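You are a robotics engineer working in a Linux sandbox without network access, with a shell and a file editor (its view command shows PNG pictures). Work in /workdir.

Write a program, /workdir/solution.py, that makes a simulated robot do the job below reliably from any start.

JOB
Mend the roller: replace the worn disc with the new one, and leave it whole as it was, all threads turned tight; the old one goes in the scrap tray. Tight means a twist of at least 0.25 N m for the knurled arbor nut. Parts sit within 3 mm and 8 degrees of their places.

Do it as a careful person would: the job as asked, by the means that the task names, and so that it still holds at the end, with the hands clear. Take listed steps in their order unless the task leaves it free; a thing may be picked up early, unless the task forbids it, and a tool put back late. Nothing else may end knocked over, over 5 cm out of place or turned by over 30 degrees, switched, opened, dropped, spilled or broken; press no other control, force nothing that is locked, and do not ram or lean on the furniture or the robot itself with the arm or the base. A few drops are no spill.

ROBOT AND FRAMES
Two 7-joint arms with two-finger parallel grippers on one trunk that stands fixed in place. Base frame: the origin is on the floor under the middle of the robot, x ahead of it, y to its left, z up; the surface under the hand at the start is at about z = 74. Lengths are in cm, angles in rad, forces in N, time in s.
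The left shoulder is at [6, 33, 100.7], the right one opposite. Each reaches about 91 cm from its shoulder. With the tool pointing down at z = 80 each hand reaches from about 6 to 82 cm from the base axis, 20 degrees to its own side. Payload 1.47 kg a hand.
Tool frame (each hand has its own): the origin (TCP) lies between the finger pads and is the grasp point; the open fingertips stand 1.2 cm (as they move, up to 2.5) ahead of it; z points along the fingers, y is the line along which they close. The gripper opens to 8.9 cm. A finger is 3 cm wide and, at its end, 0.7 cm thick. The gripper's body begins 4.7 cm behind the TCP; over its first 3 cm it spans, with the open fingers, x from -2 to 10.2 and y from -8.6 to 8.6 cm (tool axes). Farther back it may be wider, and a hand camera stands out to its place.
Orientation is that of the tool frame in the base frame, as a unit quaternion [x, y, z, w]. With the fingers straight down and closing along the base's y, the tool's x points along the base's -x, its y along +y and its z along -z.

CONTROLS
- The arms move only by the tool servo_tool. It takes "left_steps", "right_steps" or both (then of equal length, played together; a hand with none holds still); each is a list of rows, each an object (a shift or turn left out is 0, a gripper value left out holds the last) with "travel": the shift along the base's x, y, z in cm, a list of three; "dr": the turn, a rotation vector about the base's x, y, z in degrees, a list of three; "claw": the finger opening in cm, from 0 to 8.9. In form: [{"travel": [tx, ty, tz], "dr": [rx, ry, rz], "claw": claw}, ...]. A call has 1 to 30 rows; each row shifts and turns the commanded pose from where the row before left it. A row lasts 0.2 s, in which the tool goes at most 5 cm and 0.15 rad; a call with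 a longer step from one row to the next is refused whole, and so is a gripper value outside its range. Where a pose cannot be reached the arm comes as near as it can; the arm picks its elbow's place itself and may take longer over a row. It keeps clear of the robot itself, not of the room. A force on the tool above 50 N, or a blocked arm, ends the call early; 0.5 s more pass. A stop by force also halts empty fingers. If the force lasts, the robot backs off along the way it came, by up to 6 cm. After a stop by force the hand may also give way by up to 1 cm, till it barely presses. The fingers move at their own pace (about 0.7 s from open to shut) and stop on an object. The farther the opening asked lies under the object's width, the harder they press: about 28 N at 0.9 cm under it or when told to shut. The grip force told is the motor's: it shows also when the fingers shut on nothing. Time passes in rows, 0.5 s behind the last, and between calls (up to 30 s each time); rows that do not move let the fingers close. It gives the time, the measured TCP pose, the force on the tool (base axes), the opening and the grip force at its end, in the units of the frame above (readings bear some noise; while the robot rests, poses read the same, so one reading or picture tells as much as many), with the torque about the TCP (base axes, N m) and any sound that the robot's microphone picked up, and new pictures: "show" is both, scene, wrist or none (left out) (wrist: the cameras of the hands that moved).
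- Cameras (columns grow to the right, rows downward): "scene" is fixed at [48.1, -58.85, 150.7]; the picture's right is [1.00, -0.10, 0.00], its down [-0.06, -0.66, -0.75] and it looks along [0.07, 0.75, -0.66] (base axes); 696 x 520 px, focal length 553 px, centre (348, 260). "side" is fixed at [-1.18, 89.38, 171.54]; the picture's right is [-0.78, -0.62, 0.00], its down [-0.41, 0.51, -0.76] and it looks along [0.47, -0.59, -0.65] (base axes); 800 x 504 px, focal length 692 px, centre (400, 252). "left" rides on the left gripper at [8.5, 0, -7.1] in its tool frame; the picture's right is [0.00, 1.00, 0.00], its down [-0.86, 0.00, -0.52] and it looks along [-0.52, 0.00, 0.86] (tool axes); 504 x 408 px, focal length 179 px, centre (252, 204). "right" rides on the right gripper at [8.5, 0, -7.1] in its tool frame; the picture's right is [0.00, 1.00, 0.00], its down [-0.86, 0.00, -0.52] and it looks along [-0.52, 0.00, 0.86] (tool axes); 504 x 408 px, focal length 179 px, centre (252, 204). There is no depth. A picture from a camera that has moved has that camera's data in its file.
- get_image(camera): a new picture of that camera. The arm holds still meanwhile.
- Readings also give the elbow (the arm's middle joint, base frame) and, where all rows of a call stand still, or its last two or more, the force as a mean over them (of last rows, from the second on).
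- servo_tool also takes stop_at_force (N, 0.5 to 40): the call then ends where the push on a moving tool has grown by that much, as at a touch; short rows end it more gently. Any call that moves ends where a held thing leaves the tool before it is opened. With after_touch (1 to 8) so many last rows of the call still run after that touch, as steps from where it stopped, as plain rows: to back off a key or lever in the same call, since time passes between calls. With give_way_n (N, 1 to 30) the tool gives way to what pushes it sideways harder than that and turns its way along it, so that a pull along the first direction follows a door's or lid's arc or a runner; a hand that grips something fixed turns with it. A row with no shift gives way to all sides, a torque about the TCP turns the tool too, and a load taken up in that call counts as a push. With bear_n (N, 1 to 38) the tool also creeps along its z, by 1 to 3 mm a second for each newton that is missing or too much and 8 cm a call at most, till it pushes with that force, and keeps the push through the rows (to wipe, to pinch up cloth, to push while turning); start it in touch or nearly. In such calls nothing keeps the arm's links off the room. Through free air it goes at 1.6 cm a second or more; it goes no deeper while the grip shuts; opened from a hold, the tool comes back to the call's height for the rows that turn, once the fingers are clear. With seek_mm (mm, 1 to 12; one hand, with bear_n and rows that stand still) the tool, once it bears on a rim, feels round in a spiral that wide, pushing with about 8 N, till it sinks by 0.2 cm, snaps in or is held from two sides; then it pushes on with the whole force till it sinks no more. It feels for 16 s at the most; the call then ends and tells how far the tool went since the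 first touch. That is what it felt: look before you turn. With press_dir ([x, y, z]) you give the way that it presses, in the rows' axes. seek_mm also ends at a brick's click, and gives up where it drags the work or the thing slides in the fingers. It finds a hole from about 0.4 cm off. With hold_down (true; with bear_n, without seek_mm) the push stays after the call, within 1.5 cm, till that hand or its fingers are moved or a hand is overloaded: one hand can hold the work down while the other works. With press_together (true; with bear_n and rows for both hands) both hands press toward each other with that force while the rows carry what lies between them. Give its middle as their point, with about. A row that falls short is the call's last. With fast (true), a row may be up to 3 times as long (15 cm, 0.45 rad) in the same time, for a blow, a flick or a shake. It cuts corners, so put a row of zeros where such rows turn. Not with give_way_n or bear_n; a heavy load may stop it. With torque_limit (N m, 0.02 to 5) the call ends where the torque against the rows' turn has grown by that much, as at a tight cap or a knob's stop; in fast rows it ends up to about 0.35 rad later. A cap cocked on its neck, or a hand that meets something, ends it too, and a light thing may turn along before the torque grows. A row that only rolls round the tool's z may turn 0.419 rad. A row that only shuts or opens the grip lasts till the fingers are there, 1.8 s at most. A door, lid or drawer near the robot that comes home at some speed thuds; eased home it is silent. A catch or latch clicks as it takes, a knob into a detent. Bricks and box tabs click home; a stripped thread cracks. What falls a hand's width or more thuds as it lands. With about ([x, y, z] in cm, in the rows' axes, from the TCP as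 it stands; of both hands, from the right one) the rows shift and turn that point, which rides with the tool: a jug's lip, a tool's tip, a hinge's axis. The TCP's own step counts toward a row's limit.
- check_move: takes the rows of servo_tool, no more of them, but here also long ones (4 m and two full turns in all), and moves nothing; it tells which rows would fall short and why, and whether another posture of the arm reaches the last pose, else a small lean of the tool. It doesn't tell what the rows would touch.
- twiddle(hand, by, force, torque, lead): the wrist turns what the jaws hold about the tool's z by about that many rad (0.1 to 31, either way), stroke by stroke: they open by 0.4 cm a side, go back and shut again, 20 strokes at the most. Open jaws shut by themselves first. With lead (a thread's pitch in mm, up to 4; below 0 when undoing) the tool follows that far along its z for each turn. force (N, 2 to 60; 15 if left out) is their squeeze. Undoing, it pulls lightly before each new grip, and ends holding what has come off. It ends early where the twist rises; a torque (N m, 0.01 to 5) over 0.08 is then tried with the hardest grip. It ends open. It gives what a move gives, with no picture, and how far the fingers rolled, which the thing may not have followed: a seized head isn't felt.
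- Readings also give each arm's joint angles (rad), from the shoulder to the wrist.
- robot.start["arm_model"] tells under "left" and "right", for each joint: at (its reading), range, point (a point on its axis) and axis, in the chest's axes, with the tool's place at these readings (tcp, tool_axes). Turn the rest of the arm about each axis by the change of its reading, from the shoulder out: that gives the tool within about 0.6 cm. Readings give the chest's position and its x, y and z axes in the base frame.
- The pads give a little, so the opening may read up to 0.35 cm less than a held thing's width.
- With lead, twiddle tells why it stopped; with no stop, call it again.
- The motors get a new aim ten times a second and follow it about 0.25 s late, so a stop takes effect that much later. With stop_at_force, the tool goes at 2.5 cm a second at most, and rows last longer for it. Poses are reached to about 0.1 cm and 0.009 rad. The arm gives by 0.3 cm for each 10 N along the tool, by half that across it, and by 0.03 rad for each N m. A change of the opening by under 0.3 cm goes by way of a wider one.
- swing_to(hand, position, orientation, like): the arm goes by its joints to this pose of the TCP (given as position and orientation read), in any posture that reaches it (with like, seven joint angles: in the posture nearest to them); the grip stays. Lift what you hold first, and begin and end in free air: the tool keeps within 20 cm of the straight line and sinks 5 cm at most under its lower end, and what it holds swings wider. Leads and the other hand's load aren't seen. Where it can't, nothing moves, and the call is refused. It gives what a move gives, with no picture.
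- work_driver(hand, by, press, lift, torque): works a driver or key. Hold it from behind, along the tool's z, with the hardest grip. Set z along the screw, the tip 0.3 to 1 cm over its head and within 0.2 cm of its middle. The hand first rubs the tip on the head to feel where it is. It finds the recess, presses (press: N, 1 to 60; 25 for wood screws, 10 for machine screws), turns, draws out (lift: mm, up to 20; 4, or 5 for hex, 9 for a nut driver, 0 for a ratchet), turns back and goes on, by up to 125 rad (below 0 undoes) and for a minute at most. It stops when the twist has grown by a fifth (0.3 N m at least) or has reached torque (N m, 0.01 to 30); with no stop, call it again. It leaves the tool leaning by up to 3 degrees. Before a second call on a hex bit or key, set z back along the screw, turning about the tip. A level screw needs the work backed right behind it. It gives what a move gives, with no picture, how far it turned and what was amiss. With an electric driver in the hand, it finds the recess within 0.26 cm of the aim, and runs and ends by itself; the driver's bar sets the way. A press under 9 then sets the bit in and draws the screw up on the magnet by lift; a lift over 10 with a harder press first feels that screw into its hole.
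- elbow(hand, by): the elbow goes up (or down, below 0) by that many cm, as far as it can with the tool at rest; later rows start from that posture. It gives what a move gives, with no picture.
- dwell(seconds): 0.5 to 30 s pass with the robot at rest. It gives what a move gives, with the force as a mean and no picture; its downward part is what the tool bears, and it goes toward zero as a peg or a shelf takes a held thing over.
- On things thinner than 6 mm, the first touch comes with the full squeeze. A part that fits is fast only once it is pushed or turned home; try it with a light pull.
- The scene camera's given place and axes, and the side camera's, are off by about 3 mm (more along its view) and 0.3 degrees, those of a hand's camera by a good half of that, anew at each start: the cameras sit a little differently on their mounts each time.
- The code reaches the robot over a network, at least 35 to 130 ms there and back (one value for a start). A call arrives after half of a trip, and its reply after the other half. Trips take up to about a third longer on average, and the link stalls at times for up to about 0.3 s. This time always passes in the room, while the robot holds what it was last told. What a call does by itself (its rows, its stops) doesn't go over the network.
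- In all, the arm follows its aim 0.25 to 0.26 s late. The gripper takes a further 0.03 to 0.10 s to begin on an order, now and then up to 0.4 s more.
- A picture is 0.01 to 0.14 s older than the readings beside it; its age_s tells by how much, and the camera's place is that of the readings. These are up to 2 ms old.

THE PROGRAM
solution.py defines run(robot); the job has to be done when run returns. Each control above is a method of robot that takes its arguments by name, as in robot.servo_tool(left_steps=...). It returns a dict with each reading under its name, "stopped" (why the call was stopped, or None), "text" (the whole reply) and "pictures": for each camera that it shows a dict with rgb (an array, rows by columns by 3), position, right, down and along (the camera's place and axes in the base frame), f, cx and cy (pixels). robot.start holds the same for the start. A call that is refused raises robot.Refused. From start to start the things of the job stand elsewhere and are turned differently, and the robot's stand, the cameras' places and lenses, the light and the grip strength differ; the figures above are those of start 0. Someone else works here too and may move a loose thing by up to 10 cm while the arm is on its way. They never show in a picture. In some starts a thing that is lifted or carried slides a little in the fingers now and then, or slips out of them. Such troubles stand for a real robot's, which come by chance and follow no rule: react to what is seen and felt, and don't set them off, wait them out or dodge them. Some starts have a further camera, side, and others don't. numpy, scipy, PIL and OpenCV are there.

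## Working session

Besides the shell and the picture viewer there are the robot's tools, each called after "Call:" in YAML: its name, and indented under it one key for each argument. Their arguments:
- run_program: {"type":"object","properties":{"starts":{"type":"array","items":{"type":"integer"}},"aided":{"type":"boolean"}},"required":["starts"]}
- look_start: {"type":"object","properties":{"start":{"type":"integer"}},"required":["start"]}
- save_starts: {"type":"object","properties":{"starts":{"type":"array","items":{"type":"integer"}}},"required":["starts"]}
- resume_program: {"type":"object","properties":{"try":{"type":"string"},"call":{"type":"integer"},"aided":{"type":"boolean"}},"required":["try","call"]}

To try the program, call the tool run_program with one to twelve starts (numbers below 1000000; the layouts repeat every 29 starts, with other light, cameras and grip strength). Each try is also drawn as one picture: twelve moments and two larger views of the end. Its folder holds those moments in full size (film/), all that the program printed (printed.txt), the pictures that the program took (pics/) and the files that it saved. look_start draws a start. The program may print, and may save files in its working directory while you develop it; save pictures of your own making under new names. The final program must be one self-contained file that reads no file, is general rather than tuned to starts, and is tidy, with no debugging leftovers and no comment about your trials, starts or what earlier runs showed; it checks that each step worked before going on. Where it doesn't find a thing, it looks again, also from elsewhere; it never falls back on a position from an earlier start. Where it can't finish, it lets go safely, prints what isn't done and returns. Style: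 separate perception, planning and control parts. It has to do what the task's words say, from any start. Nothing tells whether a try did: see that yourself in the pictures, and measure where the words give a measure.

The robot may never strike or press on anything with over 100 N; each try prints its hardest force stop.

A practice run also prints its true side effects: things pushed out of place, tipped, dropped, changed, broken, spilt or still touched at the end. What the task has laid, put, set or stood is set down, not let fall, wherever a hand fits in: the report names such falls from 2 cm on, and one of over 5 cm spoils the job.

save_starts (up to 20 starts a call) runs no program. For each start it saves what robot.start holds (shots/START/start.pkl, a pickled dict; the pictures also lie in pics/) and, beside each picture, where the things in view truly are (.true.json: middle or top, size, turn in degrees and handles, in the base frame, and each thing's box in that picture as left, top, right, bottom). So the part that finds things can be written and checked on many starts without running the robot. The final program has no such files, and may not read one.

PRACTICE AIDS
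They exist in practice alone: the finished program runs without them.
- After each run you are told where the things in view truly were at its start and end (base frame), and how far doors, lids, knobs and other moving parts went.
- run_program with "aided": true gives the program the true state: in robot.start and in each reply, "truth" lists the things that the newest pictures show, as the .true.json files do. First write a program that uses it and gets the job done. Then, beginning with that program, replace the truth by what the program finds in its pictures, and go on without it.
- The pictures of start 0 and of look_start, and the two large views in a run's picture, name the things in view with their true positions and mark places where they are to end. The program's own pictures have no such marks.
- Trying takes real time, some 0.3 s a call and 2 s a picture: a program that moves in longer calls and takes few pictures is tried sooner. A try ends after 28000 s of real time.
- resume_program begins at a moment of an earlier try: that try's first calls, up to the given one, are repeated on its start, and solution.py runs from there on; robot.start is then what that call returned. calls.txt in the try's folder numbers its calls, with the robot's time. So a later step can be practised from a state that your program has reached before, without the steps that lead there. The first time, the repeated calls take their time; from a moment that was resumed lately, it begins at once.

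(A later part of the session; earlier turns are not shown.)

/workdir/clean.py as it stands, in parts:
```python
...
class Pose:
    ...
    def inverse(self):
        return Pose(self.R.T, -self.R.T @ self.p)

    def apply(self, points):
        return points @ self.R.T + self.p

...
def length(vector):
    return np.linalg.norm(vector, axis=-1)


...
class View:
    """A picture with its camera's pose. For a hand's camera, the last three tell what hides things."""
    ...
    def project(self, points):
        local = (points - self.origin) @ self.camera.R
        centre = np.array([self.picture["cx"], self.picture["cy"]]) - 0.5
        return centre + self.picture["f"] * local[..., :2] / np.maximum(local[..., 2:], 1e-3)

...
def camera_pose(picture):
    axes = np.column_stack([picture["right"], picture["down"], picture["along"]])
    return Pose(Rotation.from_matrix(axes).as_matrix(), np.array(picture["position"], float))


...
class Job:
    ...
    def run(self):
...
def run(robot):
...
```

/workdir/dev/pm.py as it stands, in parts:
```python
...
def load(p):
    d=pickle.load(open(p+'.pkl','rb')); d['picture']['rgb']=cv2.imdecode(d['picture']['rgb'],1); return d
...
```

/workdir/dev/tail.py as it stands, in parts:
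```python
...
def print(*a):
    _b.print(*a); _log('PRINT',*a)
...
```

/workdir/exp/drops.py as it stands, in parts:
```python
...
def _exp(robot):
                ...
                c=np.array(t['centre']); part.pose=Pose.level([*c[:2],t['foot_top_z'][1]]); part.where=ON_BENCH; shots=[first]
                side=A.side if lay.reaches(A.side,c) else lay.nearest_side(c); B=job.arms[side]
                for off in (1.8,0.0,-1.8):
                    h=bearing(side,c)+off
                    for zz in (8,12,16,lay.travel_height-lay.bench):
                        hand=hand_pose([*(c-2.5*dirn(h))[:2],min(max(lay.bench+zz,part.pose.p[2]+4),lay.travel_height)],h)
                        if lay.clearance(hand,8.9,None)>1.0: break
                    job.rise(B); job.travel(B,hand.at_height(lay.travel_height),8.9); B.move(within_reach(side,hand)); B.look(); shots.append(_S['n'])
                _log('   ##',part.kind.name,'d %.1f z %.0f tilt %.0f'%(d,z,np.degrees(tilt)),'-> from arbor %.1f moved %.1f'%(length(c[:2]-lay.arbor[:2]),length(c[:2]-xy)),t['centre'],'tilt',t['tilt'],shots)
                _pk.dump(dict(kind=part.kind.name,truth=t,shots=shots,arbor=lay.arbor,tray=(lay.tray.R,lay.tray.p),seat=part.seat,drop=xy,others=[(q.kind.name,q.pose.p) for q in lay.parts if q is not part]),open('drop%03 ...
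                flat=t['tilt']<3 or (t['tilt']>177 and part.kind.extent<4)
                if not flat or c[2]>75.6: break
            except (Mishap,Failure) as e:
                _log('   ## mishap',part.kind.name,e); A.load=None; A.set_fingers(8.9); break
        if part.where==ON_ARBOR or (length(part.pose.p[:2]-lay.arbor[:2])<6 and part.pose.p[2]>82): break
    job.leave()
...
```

```bash
cd /workdir; for d in runs/018_*; do grep -E "##|Traceback" $d/log.txt | sed "s|^ *## |${d#runs/018_start} |" | sed -E 's/\[[0-9]+, [0-9]+, [0-9]+, [0-9]+\]//; s/from arbor/ra/; s/moved/mv/' | cut -c1-110; done | awk '{k=$2; print k"|"$0}' | sort -s -t'|' -k1,1 | cut -d'|' -f2- | sed -E 's/\[[-0-9.]+, [-0-9.]+, ([0-9.]+)\]/z\1/'
```

```text
Traceback (most recent call last):
0 disc d 3.0 z 99 tilt 0 -> ra 22.6 mv 19.6 z75.1 tilt 0 
0 disc d 16.1 z 96 tilt 28 -> ra 13.8 mv 2.5 z75.1 tilt 0 
0 disc d 16.1 z 90 tilt 15 -> ra 16.4 mv 0.3 z75.1 tilt 0 
0 disc d 4.2 z 99 tilt 0 -> ra 0.1 mv 4.2 z79.3 tilt 0 
10 disc d 18.5 z 97 tilt 0 -> ra 19.7 mv 1.3 z75.1 tilt 0 
10 disc d 18.5 z 88 tilt 0 -> ra 18.6 mv 0.1 z75.1 tilt 0 
10 disc d 18.5 z 86 tilt 23 -> ra 16.9 mv 1.6 z75.1 tilt 0 
10 disc d 8.2 z 99 tilt 26 -> ra 10.6 mv 3.1 z75.9 tilt 9 
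11 disc d 18.5 z 88 tilt 40 -> ra 18.4 mv 1.7 z75.1 tilt 0 
11 disc d 18.5 z 97 tilt 44 -> ra 21.1 mv 2.7 z75.1 tilt 0 
11 disc d 18.5 z 88 tilt 34 -> ra 19.7 mv 1.9 z75.1 tilt 0 
11 disc d 4.0 z 99 tilt 0 -> ra 0.1 mv 4.1 z79.3 tilt 0 
15 disc d 16.6 z 93 tilt 43 -> ra 16.0 mv 1.8 z75.1 tilt 0 
15 disc d 16.6 z 86 tilt 27 -> ra 15.7 mv 0.9 z75.1 tilt 0 
15 disc d 18.5 z 96 tilt 27 -> ra 17.8 mv 0.9 z75.1 tilt 0 
15 disc d 18.5 z 85 tilt 0 -> ra 18.3 mv 0.5 z75.1 tilt 0 
15 disc d 17.2 z 99 tilt 46 -> ra 19.7 mv 2.6 z75.1 tilt 0 
2 disc d 14.7 z 99 tilt 0 -> ra 14.6 mv 0.1 z75.1 tilt 0 
2 disc d 18.5 z 96 tilt 28 -> ra 18.2 mv 0.9 z75.1 tilt 0 
2 disc d 18.5 z 95 tilt 31 -> ra 16.4 mv 2.2 z75.1 tilt 0 
2 disc d 18.5 z 91 tilt 33 -> ra 17.4 mv 2.1 z75.1 tilt 0 
3 disc d 18.5 z 91 tilt 7 -> ra 19.2 mv 0.9 z75.1 tilt 0 
3 disc d 7.0 z 99 tilt 0 -> ra 12.5 mv 5.5 z75.1 tilt 180 
3 disc d 18.1 z 95 tilt 41 -> ra 20.6 mv 2.9 z75.1 tilt 0 
3 disc d 18.1 z 94 tilt 9 -> ra 27.5 mv 12.5 z75.1 tilt 180 
4 disc d 20.4 z 91 tilt 0 -> ra 20.3 mv 0.1 z75.1 tilt 0 
4 disc d 9.1 z 99 tilt 11 -> ra 10.9 mv 1.9 z76.8 tilt 21 
4 disc d 7.2 z 99 tilt 0 -> ra 12.4 mv 5.3 z75.8 tilt 8 
5 disc d 6.5 z 99 tilt 0 -> ra 34.5 mv 28.1 z75.1 tilt 0 
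5 disc d 11.5 z 99 tilt 42 -> ra 17.6 mv 6.5 z75.1 tilt 180 
5 disc d 13.7 z 99 tilt 0 -> ra 13.4 mv 0.6 z75.8 tilt 9 
8 disc d 8.5 z 99 tilt 28 -> ra 11.4 mv 4.1 z75.7 tilt 7 
9 disc d 20.8 z 95 tilt 20 -> ra 19.6 mv 1.4 z75.1 tilt 0 
9 disc d 3.2 z 99 tilt 0 -> ra 18.7 mv 16.3 z75.1 tilt 0 
0 flange d 3.1 z 99 tilt 0 -> ra 13.7 mv 10.6 z74.5 tilt 180 
10 flange d 3.4 z 99 tilt 0 -> ra 14.1 mv 10.8 z74.5 tilt 180 
10 flange d 18.5 z 93 tilt 40 -> ra 23.3 mv 7.3 z74.5 tilt 180 
10 flange d 15.4 z 99 tilt 0 -> ra 15.9 mv 0.9 z74.5 tilt 180 
11 flange d 18.5 z 95 tilt 0 -> ra 18.3 mv 0.2 z74.5 tilt 0 
11 flange d 18.5 z 88 tilt 6 -> ra 18.9 mv 0.7 z74.5 tilt 0 
11 flange d 18.5 z 89 tilt 27 -> ra 18.2 mv 0.5 z74.5 tilt 0 
14 flange d 18.5 z 85 tilt 0 -> ra 18.6 mv 0.2 z74.5 tilt 0 
15 flange d 18.5 z 89 tilt 0 -> ra 19.4 mv 1.0 z74.5 tilt 0 
15 flange d 13.1 z 99 tilt 44 -> ra 15.3 mv 6.6 z74.5 tilt 0 
15 flange d 18.3 z 99 tilt 32 -> ra 16.5 mv 10.7 z74.5 tilt 180 
3 flange d 18.5 z 97 tilt 18 -> ra 17.3 mv 2.1 z74.5 tilt 0 
3 flange d 18.5 z 91 tilt 18 -> ra 18.0 mv 1.3 z74.5 tilt 0 
4 flange d 9.0 z 99 tilt 22 -> ra 19.5 mv 10.6 z74.5 tilt 180 
4 flange d 9.3 z 99 tilt 0 -> ra 9.5 mv 1.2 z74.5 tilt 180 
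5 flange d 18.5 z 85 tilt 30 -> ra 17.2 mv 1.4 z74.5 tilt 0 
8 flange d 18.5 z 99 tilt 0 -> ra 18.8 mv 0.3 z74.5 tilt 0 
8 flange d 8.3 z 99 tilt 0 -> ra 11.8 mv 3.8 z74.5 tilt 180 
8 flange d 3.9 z 99 tilt 0 -> ra 17.0 mv 13.2 z74.5 tilt 0 
9 flange d 18.5 z 96 tilt 6 -> ra 18.1 mv 0.5 z74.5 tilt 0 
9 flange d 18.5 z 86 tilt 0 -> ra 18.5 mv 0.1 z74.5 tilt 0 
9 flange d 18.5 z 94 tilt 18 -> ra 17.5 mv 1.0 z74.5 tilt 0 
0 gone flange {'name': 'roller flange', 'centre': z0.5, 'size': [5.4, 5.4, 1.0], 'yaw': 17.0, '
13 gone nut {'name': 'knurled arbor nut', 'centre': z1.0, 'size': [4.0, 3.8, 2.0], 'yaw': 95.0, '
2 gone nut {'name': 'knurled arbor nut', 'centre': z6.5, 'size': [4.0, 3.8, 2.0], 'yaw': 38.0, '
0 mishap nut the left hand met something on its way down
11 mishap disc the fingers did not close on the disc
11 mishap spacer the spacer slipped out of the fingers
14 mishap nut the right hand did not get to where it was sent
14 mishap flange the right hand did not get to where it was sent
14 mishap disc the step 'take off' failed again and again
15 mishap disc the fingers did not close on the disc
2 mishap flange the left hand did not get to where it was sent
2 mishap disc the left hand met something on its way down
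3 mishap flange the fingers did not close on the flange
4 mishap nut the left hand did not get to where it was sent
4 mishap spacer the left hand did not get to where it was sent
4 mishap worn disc the fingers did not close on the worn disc
5 mishap flange the fingers did not close on the flange
8 mishap disc the disc slipped out of the fingers
9 mishap nut the fingers did not close on the nut
0 nut d 11.1 z 99 tilt 36 -> ra 19.2 mv 10.4 z75.0 tilt 180 
0 nut d 14.2 z 99 tilt 0 -> ra 14.1 mv 0.1 z75.0 tilt 180 
10 nut d 18.5 z 86 tilt 27 -> ra 18.6 mv 1.4 z75.0 tilt 0 
10 nut d 18.5 z 86 tilt 40 -> ra 17.3 mv 1.3 z75.0 tilt 0 
10 nut d 18.5 z 96 tilt 8 -> ra 36.5 mv 23.7 z76.1 tilt 129 
11 nut d 18.5 z 87 tilt 44 -> ra 27.9 mv 10.8 z75.0 tilt 180 
11 nut d 3.0 z 99 tilt 0 -> ra 18.6 mv 15.7 z75.0 tilt 0 
11 nut d 18.5 z 94 tilt 18 -> ra 16.3 mv 2.5 z75.0 tilt 0 
15 nut d 5.9 z 99 tilt 0 -> ra 25.4 mv 19.5 z75.0 tilt 0 
15 nut d 18.5 z 87 tilt 41 -> ra 26.8 mv 8.9 z75.0 tilt 180 
15 nut d 18.5 z 94 tilt 9 -> ra 18.4 mv 1.5 z75.0 tilt 180 
2 nut d 18.5 z 97 tilt 17 -> ra 20.9 mv 4.2 z75.0 tilt 180 
2 nut d 5.3 z 99 tilt 0 -> ra 21.4 mv 16.1 z75.0 tilt 0 
3 nut d 18.5 z 86 tilt 0 -> ra 25.9 mv 8.3 z75.9 tilt 90 
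5 nut d 18.5 z 91 tilt 44 -> ra 18.2 mv 2.0 z75.0 tilt 0 
5 nut d 9.9 z 99 tilt 0 -> ra 15.1 mv 13.3 z75.9 tilt 90 
8 nut d 18.5 z 90 tilt 7 -> ra 50.1 mv 32.6 z75.9 tilt 90 
9 nut d 18.5 z 86 tilt 26 -> ra 20.2 mv 9.8 z75.0 tilt 0 
0 spacer d 16.3 z 87 tilt 0 -> ra 16.9 mv 1.9 z74.5 tilt 0 
0 spacer d 9.3 z 99 tilt 26 -> ra 7.1 mv 3.4 z76.0 tilt 90 
10 spacer d 16.4 z 97 tilt 0 -> ra 10.5 mv 6.0 z76.0 tilt 90 
11 spacer d 18.5 z 97 tilt 44 -> ra 16.0 mv 2.7 z74.5 tilt 0 
15 spacer d 16.7 z 92 tilt 42 -> ra 24.9 mv 13.6 z74.5 tilt 180 
15 spacer d 15.7 z 99 tilt 23 -> ra 15.4 mv 23.6 z75.5 tilt 32 
2 spacer d 10.5 z 99 tilt 0 -> ra 17.9 mv 14.7 z74.9 tilt 180 
2 spacer d 21.4 z 98 tilt 0 -> ra 20.7 mv 0.7 z74.5 tilt 180 
2 spacer d 21.4 z 90 tilt 15 -> ra 19.5 mv 3.3 z74.5 tilt 180 
3 spacer d 18.5 z 94 tilt 38 -> ra 20.3 mv 2.9 z74.5 tilt 180 
3 spacer d 18.5 z 96 tilt 41 -> ra 31.9 mv 32.9 z74.5 tilt 0 
3 spacer d 18.5 z 95 tilt 40 -> ra 18.5 mv 1.1 z74.5 tilt 180 
5 spacer d 8.9 z 99 tilt 0 -> ra 16.7 mv 8.0 z74.5 tilt 0 
5 spacer d 17.5 z 99 tilt 41 -> ra 21.3 mv 24.0 z75.9 tilt 51 
8 spacer d 19.3 z 99 tilt 16 -> ra 24.0 mv 5.9 z74.5 tilt 180 
8 spacer d 19.5 z 93 tilt 26 -> ra 28.9 mv 11.8 z74.5 tilt 180 
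8 spacer d 18.0 z 99 tilt 10 -> ra 17.7 mv 0.5 z74.5 tilt 180 
9 spacer d 13.7 z 99 tilt 13 -> ra 11.1 mv 3.1 z74.5 tilt 0 
9 spacer d 20.8 z 93 tilt 45 -> ra 10.6 mv 10.6 z74.5 tilt 180 
9 spacer d 13.7 z 99 tilt 22 -> ra 11.9 mv 3.2 z74.5 tilt 180 
0 worn disc d 16.3 z 93 tilt 23 -> ra 16.2 mv 1.1 z75.1 tilt 0 
0 worn disc d 15.0 z 99 tilt 34 -> ra 17.2 mv 2.3 z75.1 tilt 0 
0 worn disc d 16.3 z 90 tilt 35 -> ra 18.6 mv 2.6 z75.1 tilt 0 
10 worn disc d 19.8 z 98 tilt 36 -> ra 24.2 mv 4.6 z75.1 tilt 0 
10 worn disc d 13.7 z 99 tilt 9 -> ra 10.9 mv 3.6 z75.1 tilt 180 
11 worn disc d 11.1 z 99 tilt 0 -> ra 12.0 mv 1.2 z75.7 tilt 7 
15 worn disc d 16.7 z 88 tilt 0 -> ra 16.7 mv 0.5 z76.3 tilt 15 
2 worn disc d 19.1 z 88 tilt 0 -> ra 20.0 mv 0.9 z75.1 tilt 0 
2 worn disc d 18.3 z 99 tilt 0 -> ra 18.3 mv 0.0 z75.1 tilt 0 
2 worn disc d 13.2 z 99 tilt 14 -> ra 13.5 mv 1.0 z76.0 tilt 11 
3 worn disc d 17.3 z 86 tilt 8 -> ra 19.5 mv 2.6 z75.9 tilt 10 
4 worn disc d 20.9 z 96 tilt 35 -> ra 22.4 mv 2.4 z75.1 tilt 0 
4 worn disc d 20.9 z 87 tilt 11 -> ra 18.7 mv 2.3 z75.1 tilt 0 
5 worn disc d 17.9 z 99 tilt 0 -> ra 17.9 mv 0.1 z75.1 tilt 0 
5 worn disc d 8.2 z 99 tilt 33 -> ra 12.5 mv 5.7 z75.7 tilt 8 
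8 worn disc d 8.2 z 99 tilt 0 -> ra 12.5 mv 4.3 z75.1 tilt 180 
9 worn disc d 13.4 z 99 tilt 37 -> ra 15.9 mv 2.9 z76.8 tilt 8 
```

```bash
cd /workdir; grep -B4 -m3 -E "mishap.*did not get|PRINT" runs/018_start14/log.txt | cut -c1-330; echo; for s in 2 4; do grep -B2 -E "mishap.*did not get|PRINT" runs/018_start$s/log.txt | cut -c1-330; done; grep -A12 Traceback runs/018_start*/log.txt | cut -c1-200 | tail -8; grep -h "limit at" runs/018_start3/log.txt | cut -c1-250
```

```text
#40 t264 r dwell g- -> p[41.5, -19.12, 98.91] h106.9 lean[-0.0, 0.2] F[-0.4, 0.6, 0.2] gap8.91 q7 -1.5  
#41 t265 r dwell g- -> p[41.5, -19.12, 98.91] h106.9 lean[-0.0, 0.2] F[0.1, 0.4, -0.7] gap8.91 q7 -1.5  
#42 image right
#43 t269 r 20r [-45.33, 28.05, 0.04] claw 8.9 g- -> p[2.93, 4.78, 98.91] h-165.2 lean[-0.0, 0.1] F[-0.6, 0.5, -0.1] gap8.91 q7 -2.0  right hand out of reach, approached as far as the arm can: row 16 (row 16: the arm would meet the robot's body; short by 2.3 cm and 0.07 rad)
   ## mishap nut the right hand did not get to where it was sent
--
#91 image right
#92 t371 r 6r [0.0, 0.0, 16.94] g- -> p[22.33, -32.42, 99.13] h113.8 lean[0.1, -0.1] F[-0.6, 0.9, 0.7] gap8.89 q7 -1.0  
#93 t375 r 20r [-3.49, 1.77, -0.18] claw 8.9 g- -> p[18.75, -30.68, 98.81] h10.2 lean[-0.4, 0.1] F[0.4, 0.3, -0.6] gap8.89 q7 0.3  
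#94 t377 r 6r [0.09, 0.03, -16.86] g- -> p[18.81, -30.46, 87.94] h10.4 lean[0.2, 0.0] F[0.9, 0.0, -0.5] gap8.89 q7 0.3  right hand out of reach, approached as far as the arm can: row 4 (row 4: the arm would meet the robot's body; short by 1.5 cm and 0.0 rad)
   ## mishap flange the right hand did not get to where it was sent
#95 t378 r 1r [0.0, 0.0, 0.0] claw 8.9 g- -> p[18.82, -30.47, 87.99] h10.4 lean[0.2, 0.0] F[0.3, -0.3, -1.0] gap8.89 q7 0.3  
>> take_off disc
#96 t379 r 4r [0.0, 0.0, 10.96] g- -> p[18.82, -30.47, 87.98] h10.4 lean[0.2, 0.0] F[0.6, 0.0, 0.4] gap8.89 q7 0.3  right hand out of reach, approached as far as the arm can: row 1 (row 1: the arm would meet the robot's body; short by 1.8 cm and 0.0 rad)
PRINT Trying again: the right hand did not get to where it was sent.

#130 t470 l 20r [3.9, 0.94, -0.03] claw 8.9 g- -> p[53.93, 12.64, 98.85] h-129.0 lean[0.0, 0.0] F[0.5, 0.5, 0.2] gap8.90 q7 -1.9  
#131 t471 l 5r [-0.06, 0.01, -12.89] g- -> p[55.16, 11.71, 88.81] h-129.3 lean[4.3, -1.9] F[5.8, -7.5, 31.6] gap8.78 q7 -1.9  
   ## mishap flange the left hand did not get to where it was sent
--
>> take_off disc
#133 t473 l 4r [0.0, 0.0, 10.17] g- -> p[53.76, 12.76, 96.2] h-128.9 lean[0.1, 0.0] F[-0.7, -0.8, -0.7] gap8.90 q7 -1.9  
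PRINT Trying again: the left hand did not get to where it was sent.
#55 t307 l 20r [3.76, 1.17, 0.05] claw 8.9 g- -> p[45.36, 20.82, 98.96] h-123.5 lean[-0.2, 0.1] F[0.5, -0.4, 0.4] gap8.88 q7 -1.7  
#56 t308 l 5r [0.02, 0.06, -13.0] g- -> p[46.98, 19.92, 88.54] h-124.5 lean[4.5, -1.5] F[10.3, -9.4, 35.5] gap8.70 q7 -1.8  
   ## mishap nut the left hand did not get to where it was sent
--
>> take_off flange
#58 t311 l 4r [0.0, 0.0, 10.43] g- -> p[45.46, 20.93, 96.45] h-123.5 lean[0.4, 0.1] F[-0.8, 0.4, -0.3] gap8.87 q7 -1.7  
PRINT Trying again: the left hand did not get to where it was sent.
--
#189 t565 l 8r [-21.61, -3.26, -0.1] claw 8.9 g- -> p[18.21, 28.24, 98.94] h90.6 lean[0.1, 0.2] F[-0.3, -0.7, -0.5] gap8.87 q7 2.2  left hand out of reach, approached as far as the arm can: row 8 (row 8: the arm would meet the robot's body; short by 1.0 cm and 0.0 rad)
#190 t566 l 6r [-0.96, -0.14, -16.64] g- -> p[18.21, 28.24, 98.94] h90.6 lean[0.1, 0.2] F[0.2, 0.6, 0.3] gap8.87 q7 2.2  left hand out of reach, approached as far as the arm can: row 1 (row 1: the arm would meet the robot's body; short by 1.2 cm and 0.0 rad)
   ## mishap spacer the left hand did not get to where it was sent
runs/018_start14/log.txt-    job.leave()
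runs/018_start14/log.txt-    ~~~~~~~~~^^
runs/018_start14/log.txt-  File "solution.py", line 1407, in g
runs/018_start14/log.txt-    r=f(self,*a,**k)
runs/018_start14/log.txt-  File "solution.py", line 925, in leave
runs/018_start14/log.txt-    self.persist(self.rest, arm)
runs/018_start14/log.txt-    ~~~~~~~~~~~~^^^^^^^^^^^^^^^^
runs/018_start14/log.txt-  File "solution.py", line 917, in persist
#121 t423 r 1r [0.0, 0.0, 0.0] claw 0.0 g- -> p[35.46, -18.41, 76.45] h26.3 lean[-0.2, -0.1] F[0.2, -0.4, 2.9] gap0.01 q7 -0.0 STOP stopped in row 1 (right hand): the force on the tool passed its limit at 50 stops so far: 1, the hardest at 50 N
```

```bash
cd /workdir; python3 - <<'E'
import pickle,glob,subprocess
args=[]
for f in sorted(glob.glob('runs/018_*/drop*.pk')):
    d=pickle.load(open(f,'rb')); t=d['truth']
    if 3<t['tilt']<177 or (t['tilt']>170 and 'disc' in d['kind']):
        r=f.rsplit('/',1)[0]; c=t['centre']
        args.append('%s/p%03d:%.1f,%.1f,%.1f,%.1f'%(r,d['shots'][2],*c,8 if 'disc' in d['kind'] else 4.5))
print(len(args))
subprocess.run(['python3','dev/pm.py','pics/m2.png','260','7']+args)
E
```

```text
24
```

View /workdir/pics/m2.png

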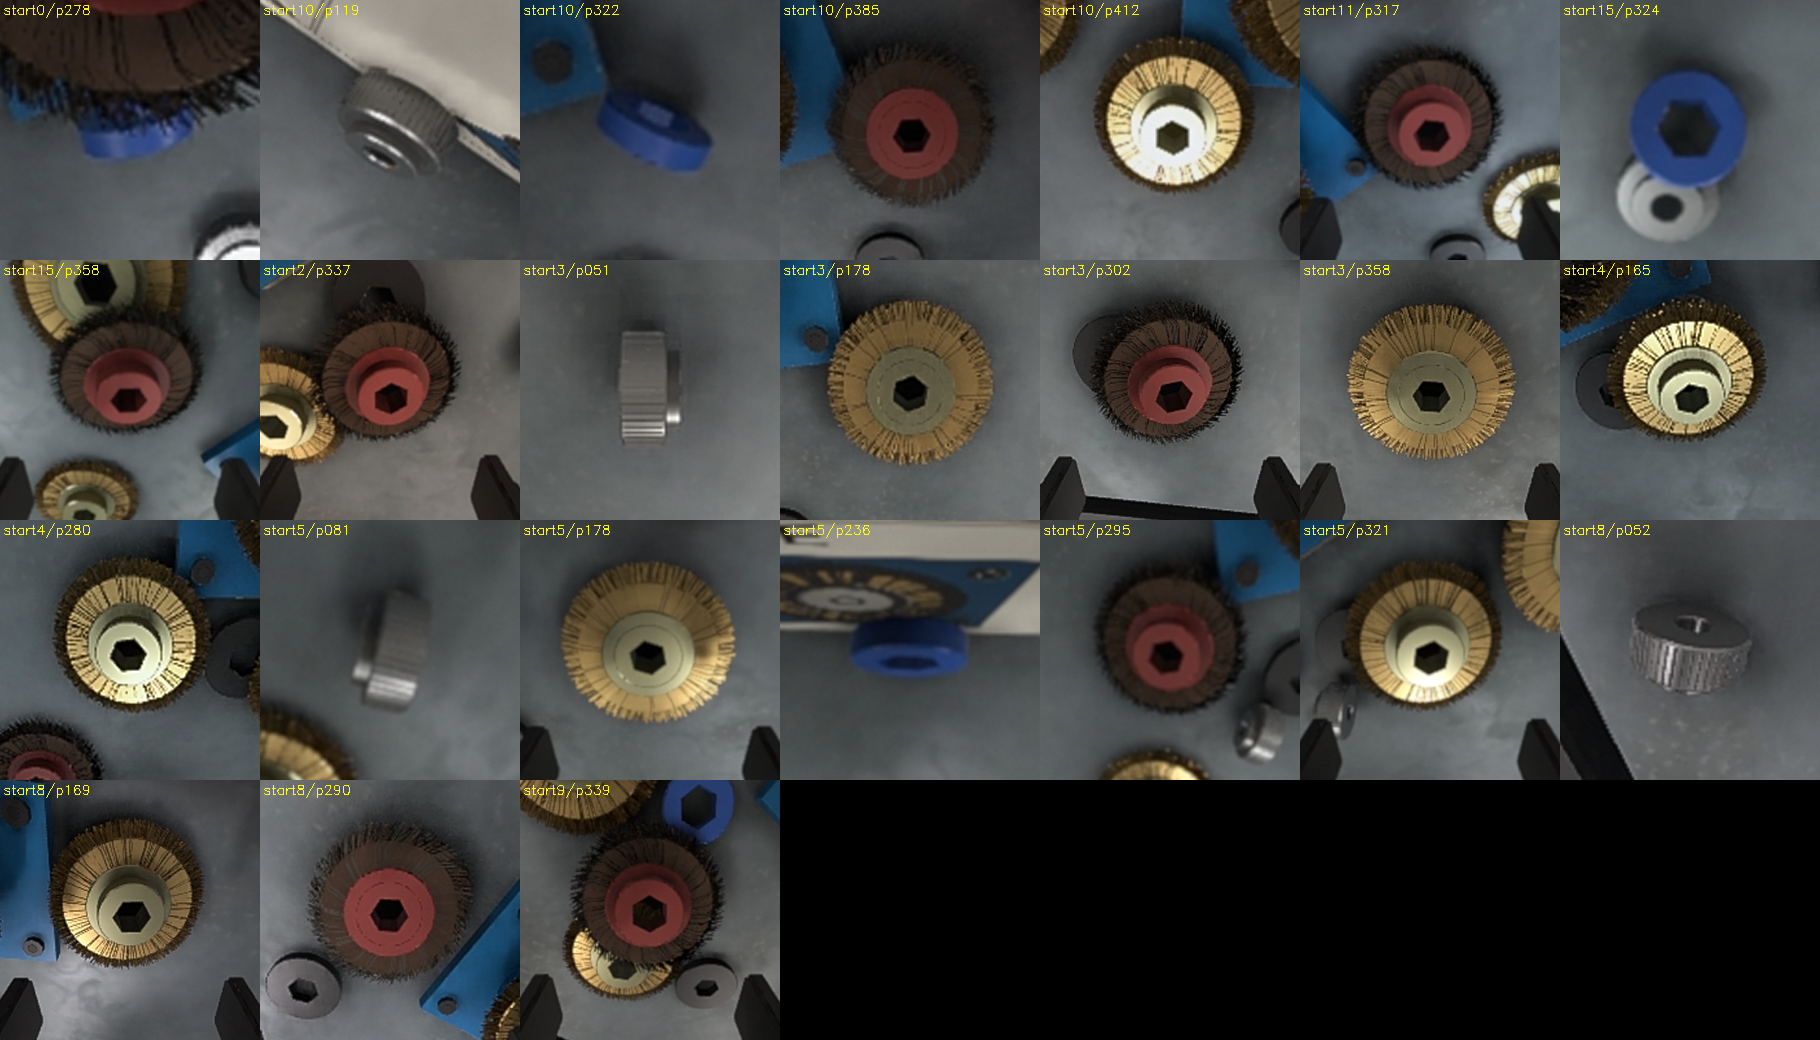

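```bash
cd /workdir; cat > dev/hull.py <<'E'
import pickle,sys,cv2,numpy as np
sys.path.insert(0,'.')
import clean as S
tiles=[]
for n,cam,side in ((0,'side','left'),(0,'side','right'),(0,'scene','right'),(3,'scene','right'),(9,'scene','right'),(14,'scene','right')):
    st=pickle.load(open(f'shots/{n}/start.pkl','rb'))
    if cam not in st['pictures']: continue
    p=st['pictures'][cam]; v=S.View(p,S.camera_pose(p),np.ones(3))
    T=S.Pose(S.Rotation.from_quat(st[side+'_orientation']).as_matrix(),np.array(st[side+'_position']))
    c=v.project(T.apply(np.array([0,0,-12.]))); r=p['f']*22/S.length(T.p-v.origin); s=300/r
    im=cv2.warpAffine(np.ascontiguousarray(p['rgb'][:,:,::-1]),np.array([[s,0,-s*(c[0]-r)],[0,s,-s*(c[1]-r)]]),(600,600),flags=cv2.INTER_CUBIC)
    P=lambda q:tuple(int(x) for x in (v.project(T.apply(np.array(q,float)))-(c-r))*s)
    for x in (-10,-5,0,5,10): cv2.line(im,P([x,0,2]),P([x,0,-30]),(0,255,0) if x else (0,0,255),1)
    for z in range(0,-31,-5): cv2.line(im,P([-10,0,z]),P([10,0,z]),(0,255,0),1)
    cv2.putText(im,'+x',P([11,0,0]),0,0.5,(0,255,255),1)
    print(n,cam,side,T.inverse().apply(v.origin).round(0))
    tiles.append(im)
cv2.imwrite('pics/hull.png',np.vstack([np.hstack(tiles[:3]),np.hstack(tiles[3:6])]))
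st=pickle.load(open('shots/0/start.pkl','rb')); m=st['arm_model']['left']
print({k:np.round(v,2).tolist() for k,v in m.items()})
E
python3 dev/hull.py
```

```text
0 side left [ 40.  60. -60.]
0 side right [ 38. 102. -59.]
0 scene right [-11. -46. -38.]
3 scene right [-34.  76. -41.]
9 scene right [  22. -103.  -80.]
14 scene right [ 44. -27. -37.]Traceback (most recent call last):
  File "/workdir/dev/hull.py", line 20, in <module>
    print({k:np.round(v,2).tolist() for k,v in m.items()})
             ~~~~~~~~^^^^^
    return _wrapfunc(a, 'round', decimals=decimals, out=out)
    return _wrapit(obj, method, *args, **kwds)
    result = getattr(arr, method)(*args, **kwds)
numpy._core._exceptions._UFuncOutputCastingError: Cannot cast ufunc 'multiply' output from dtype('float64') to dtype('bool') with casting rule 'same_kind'
```

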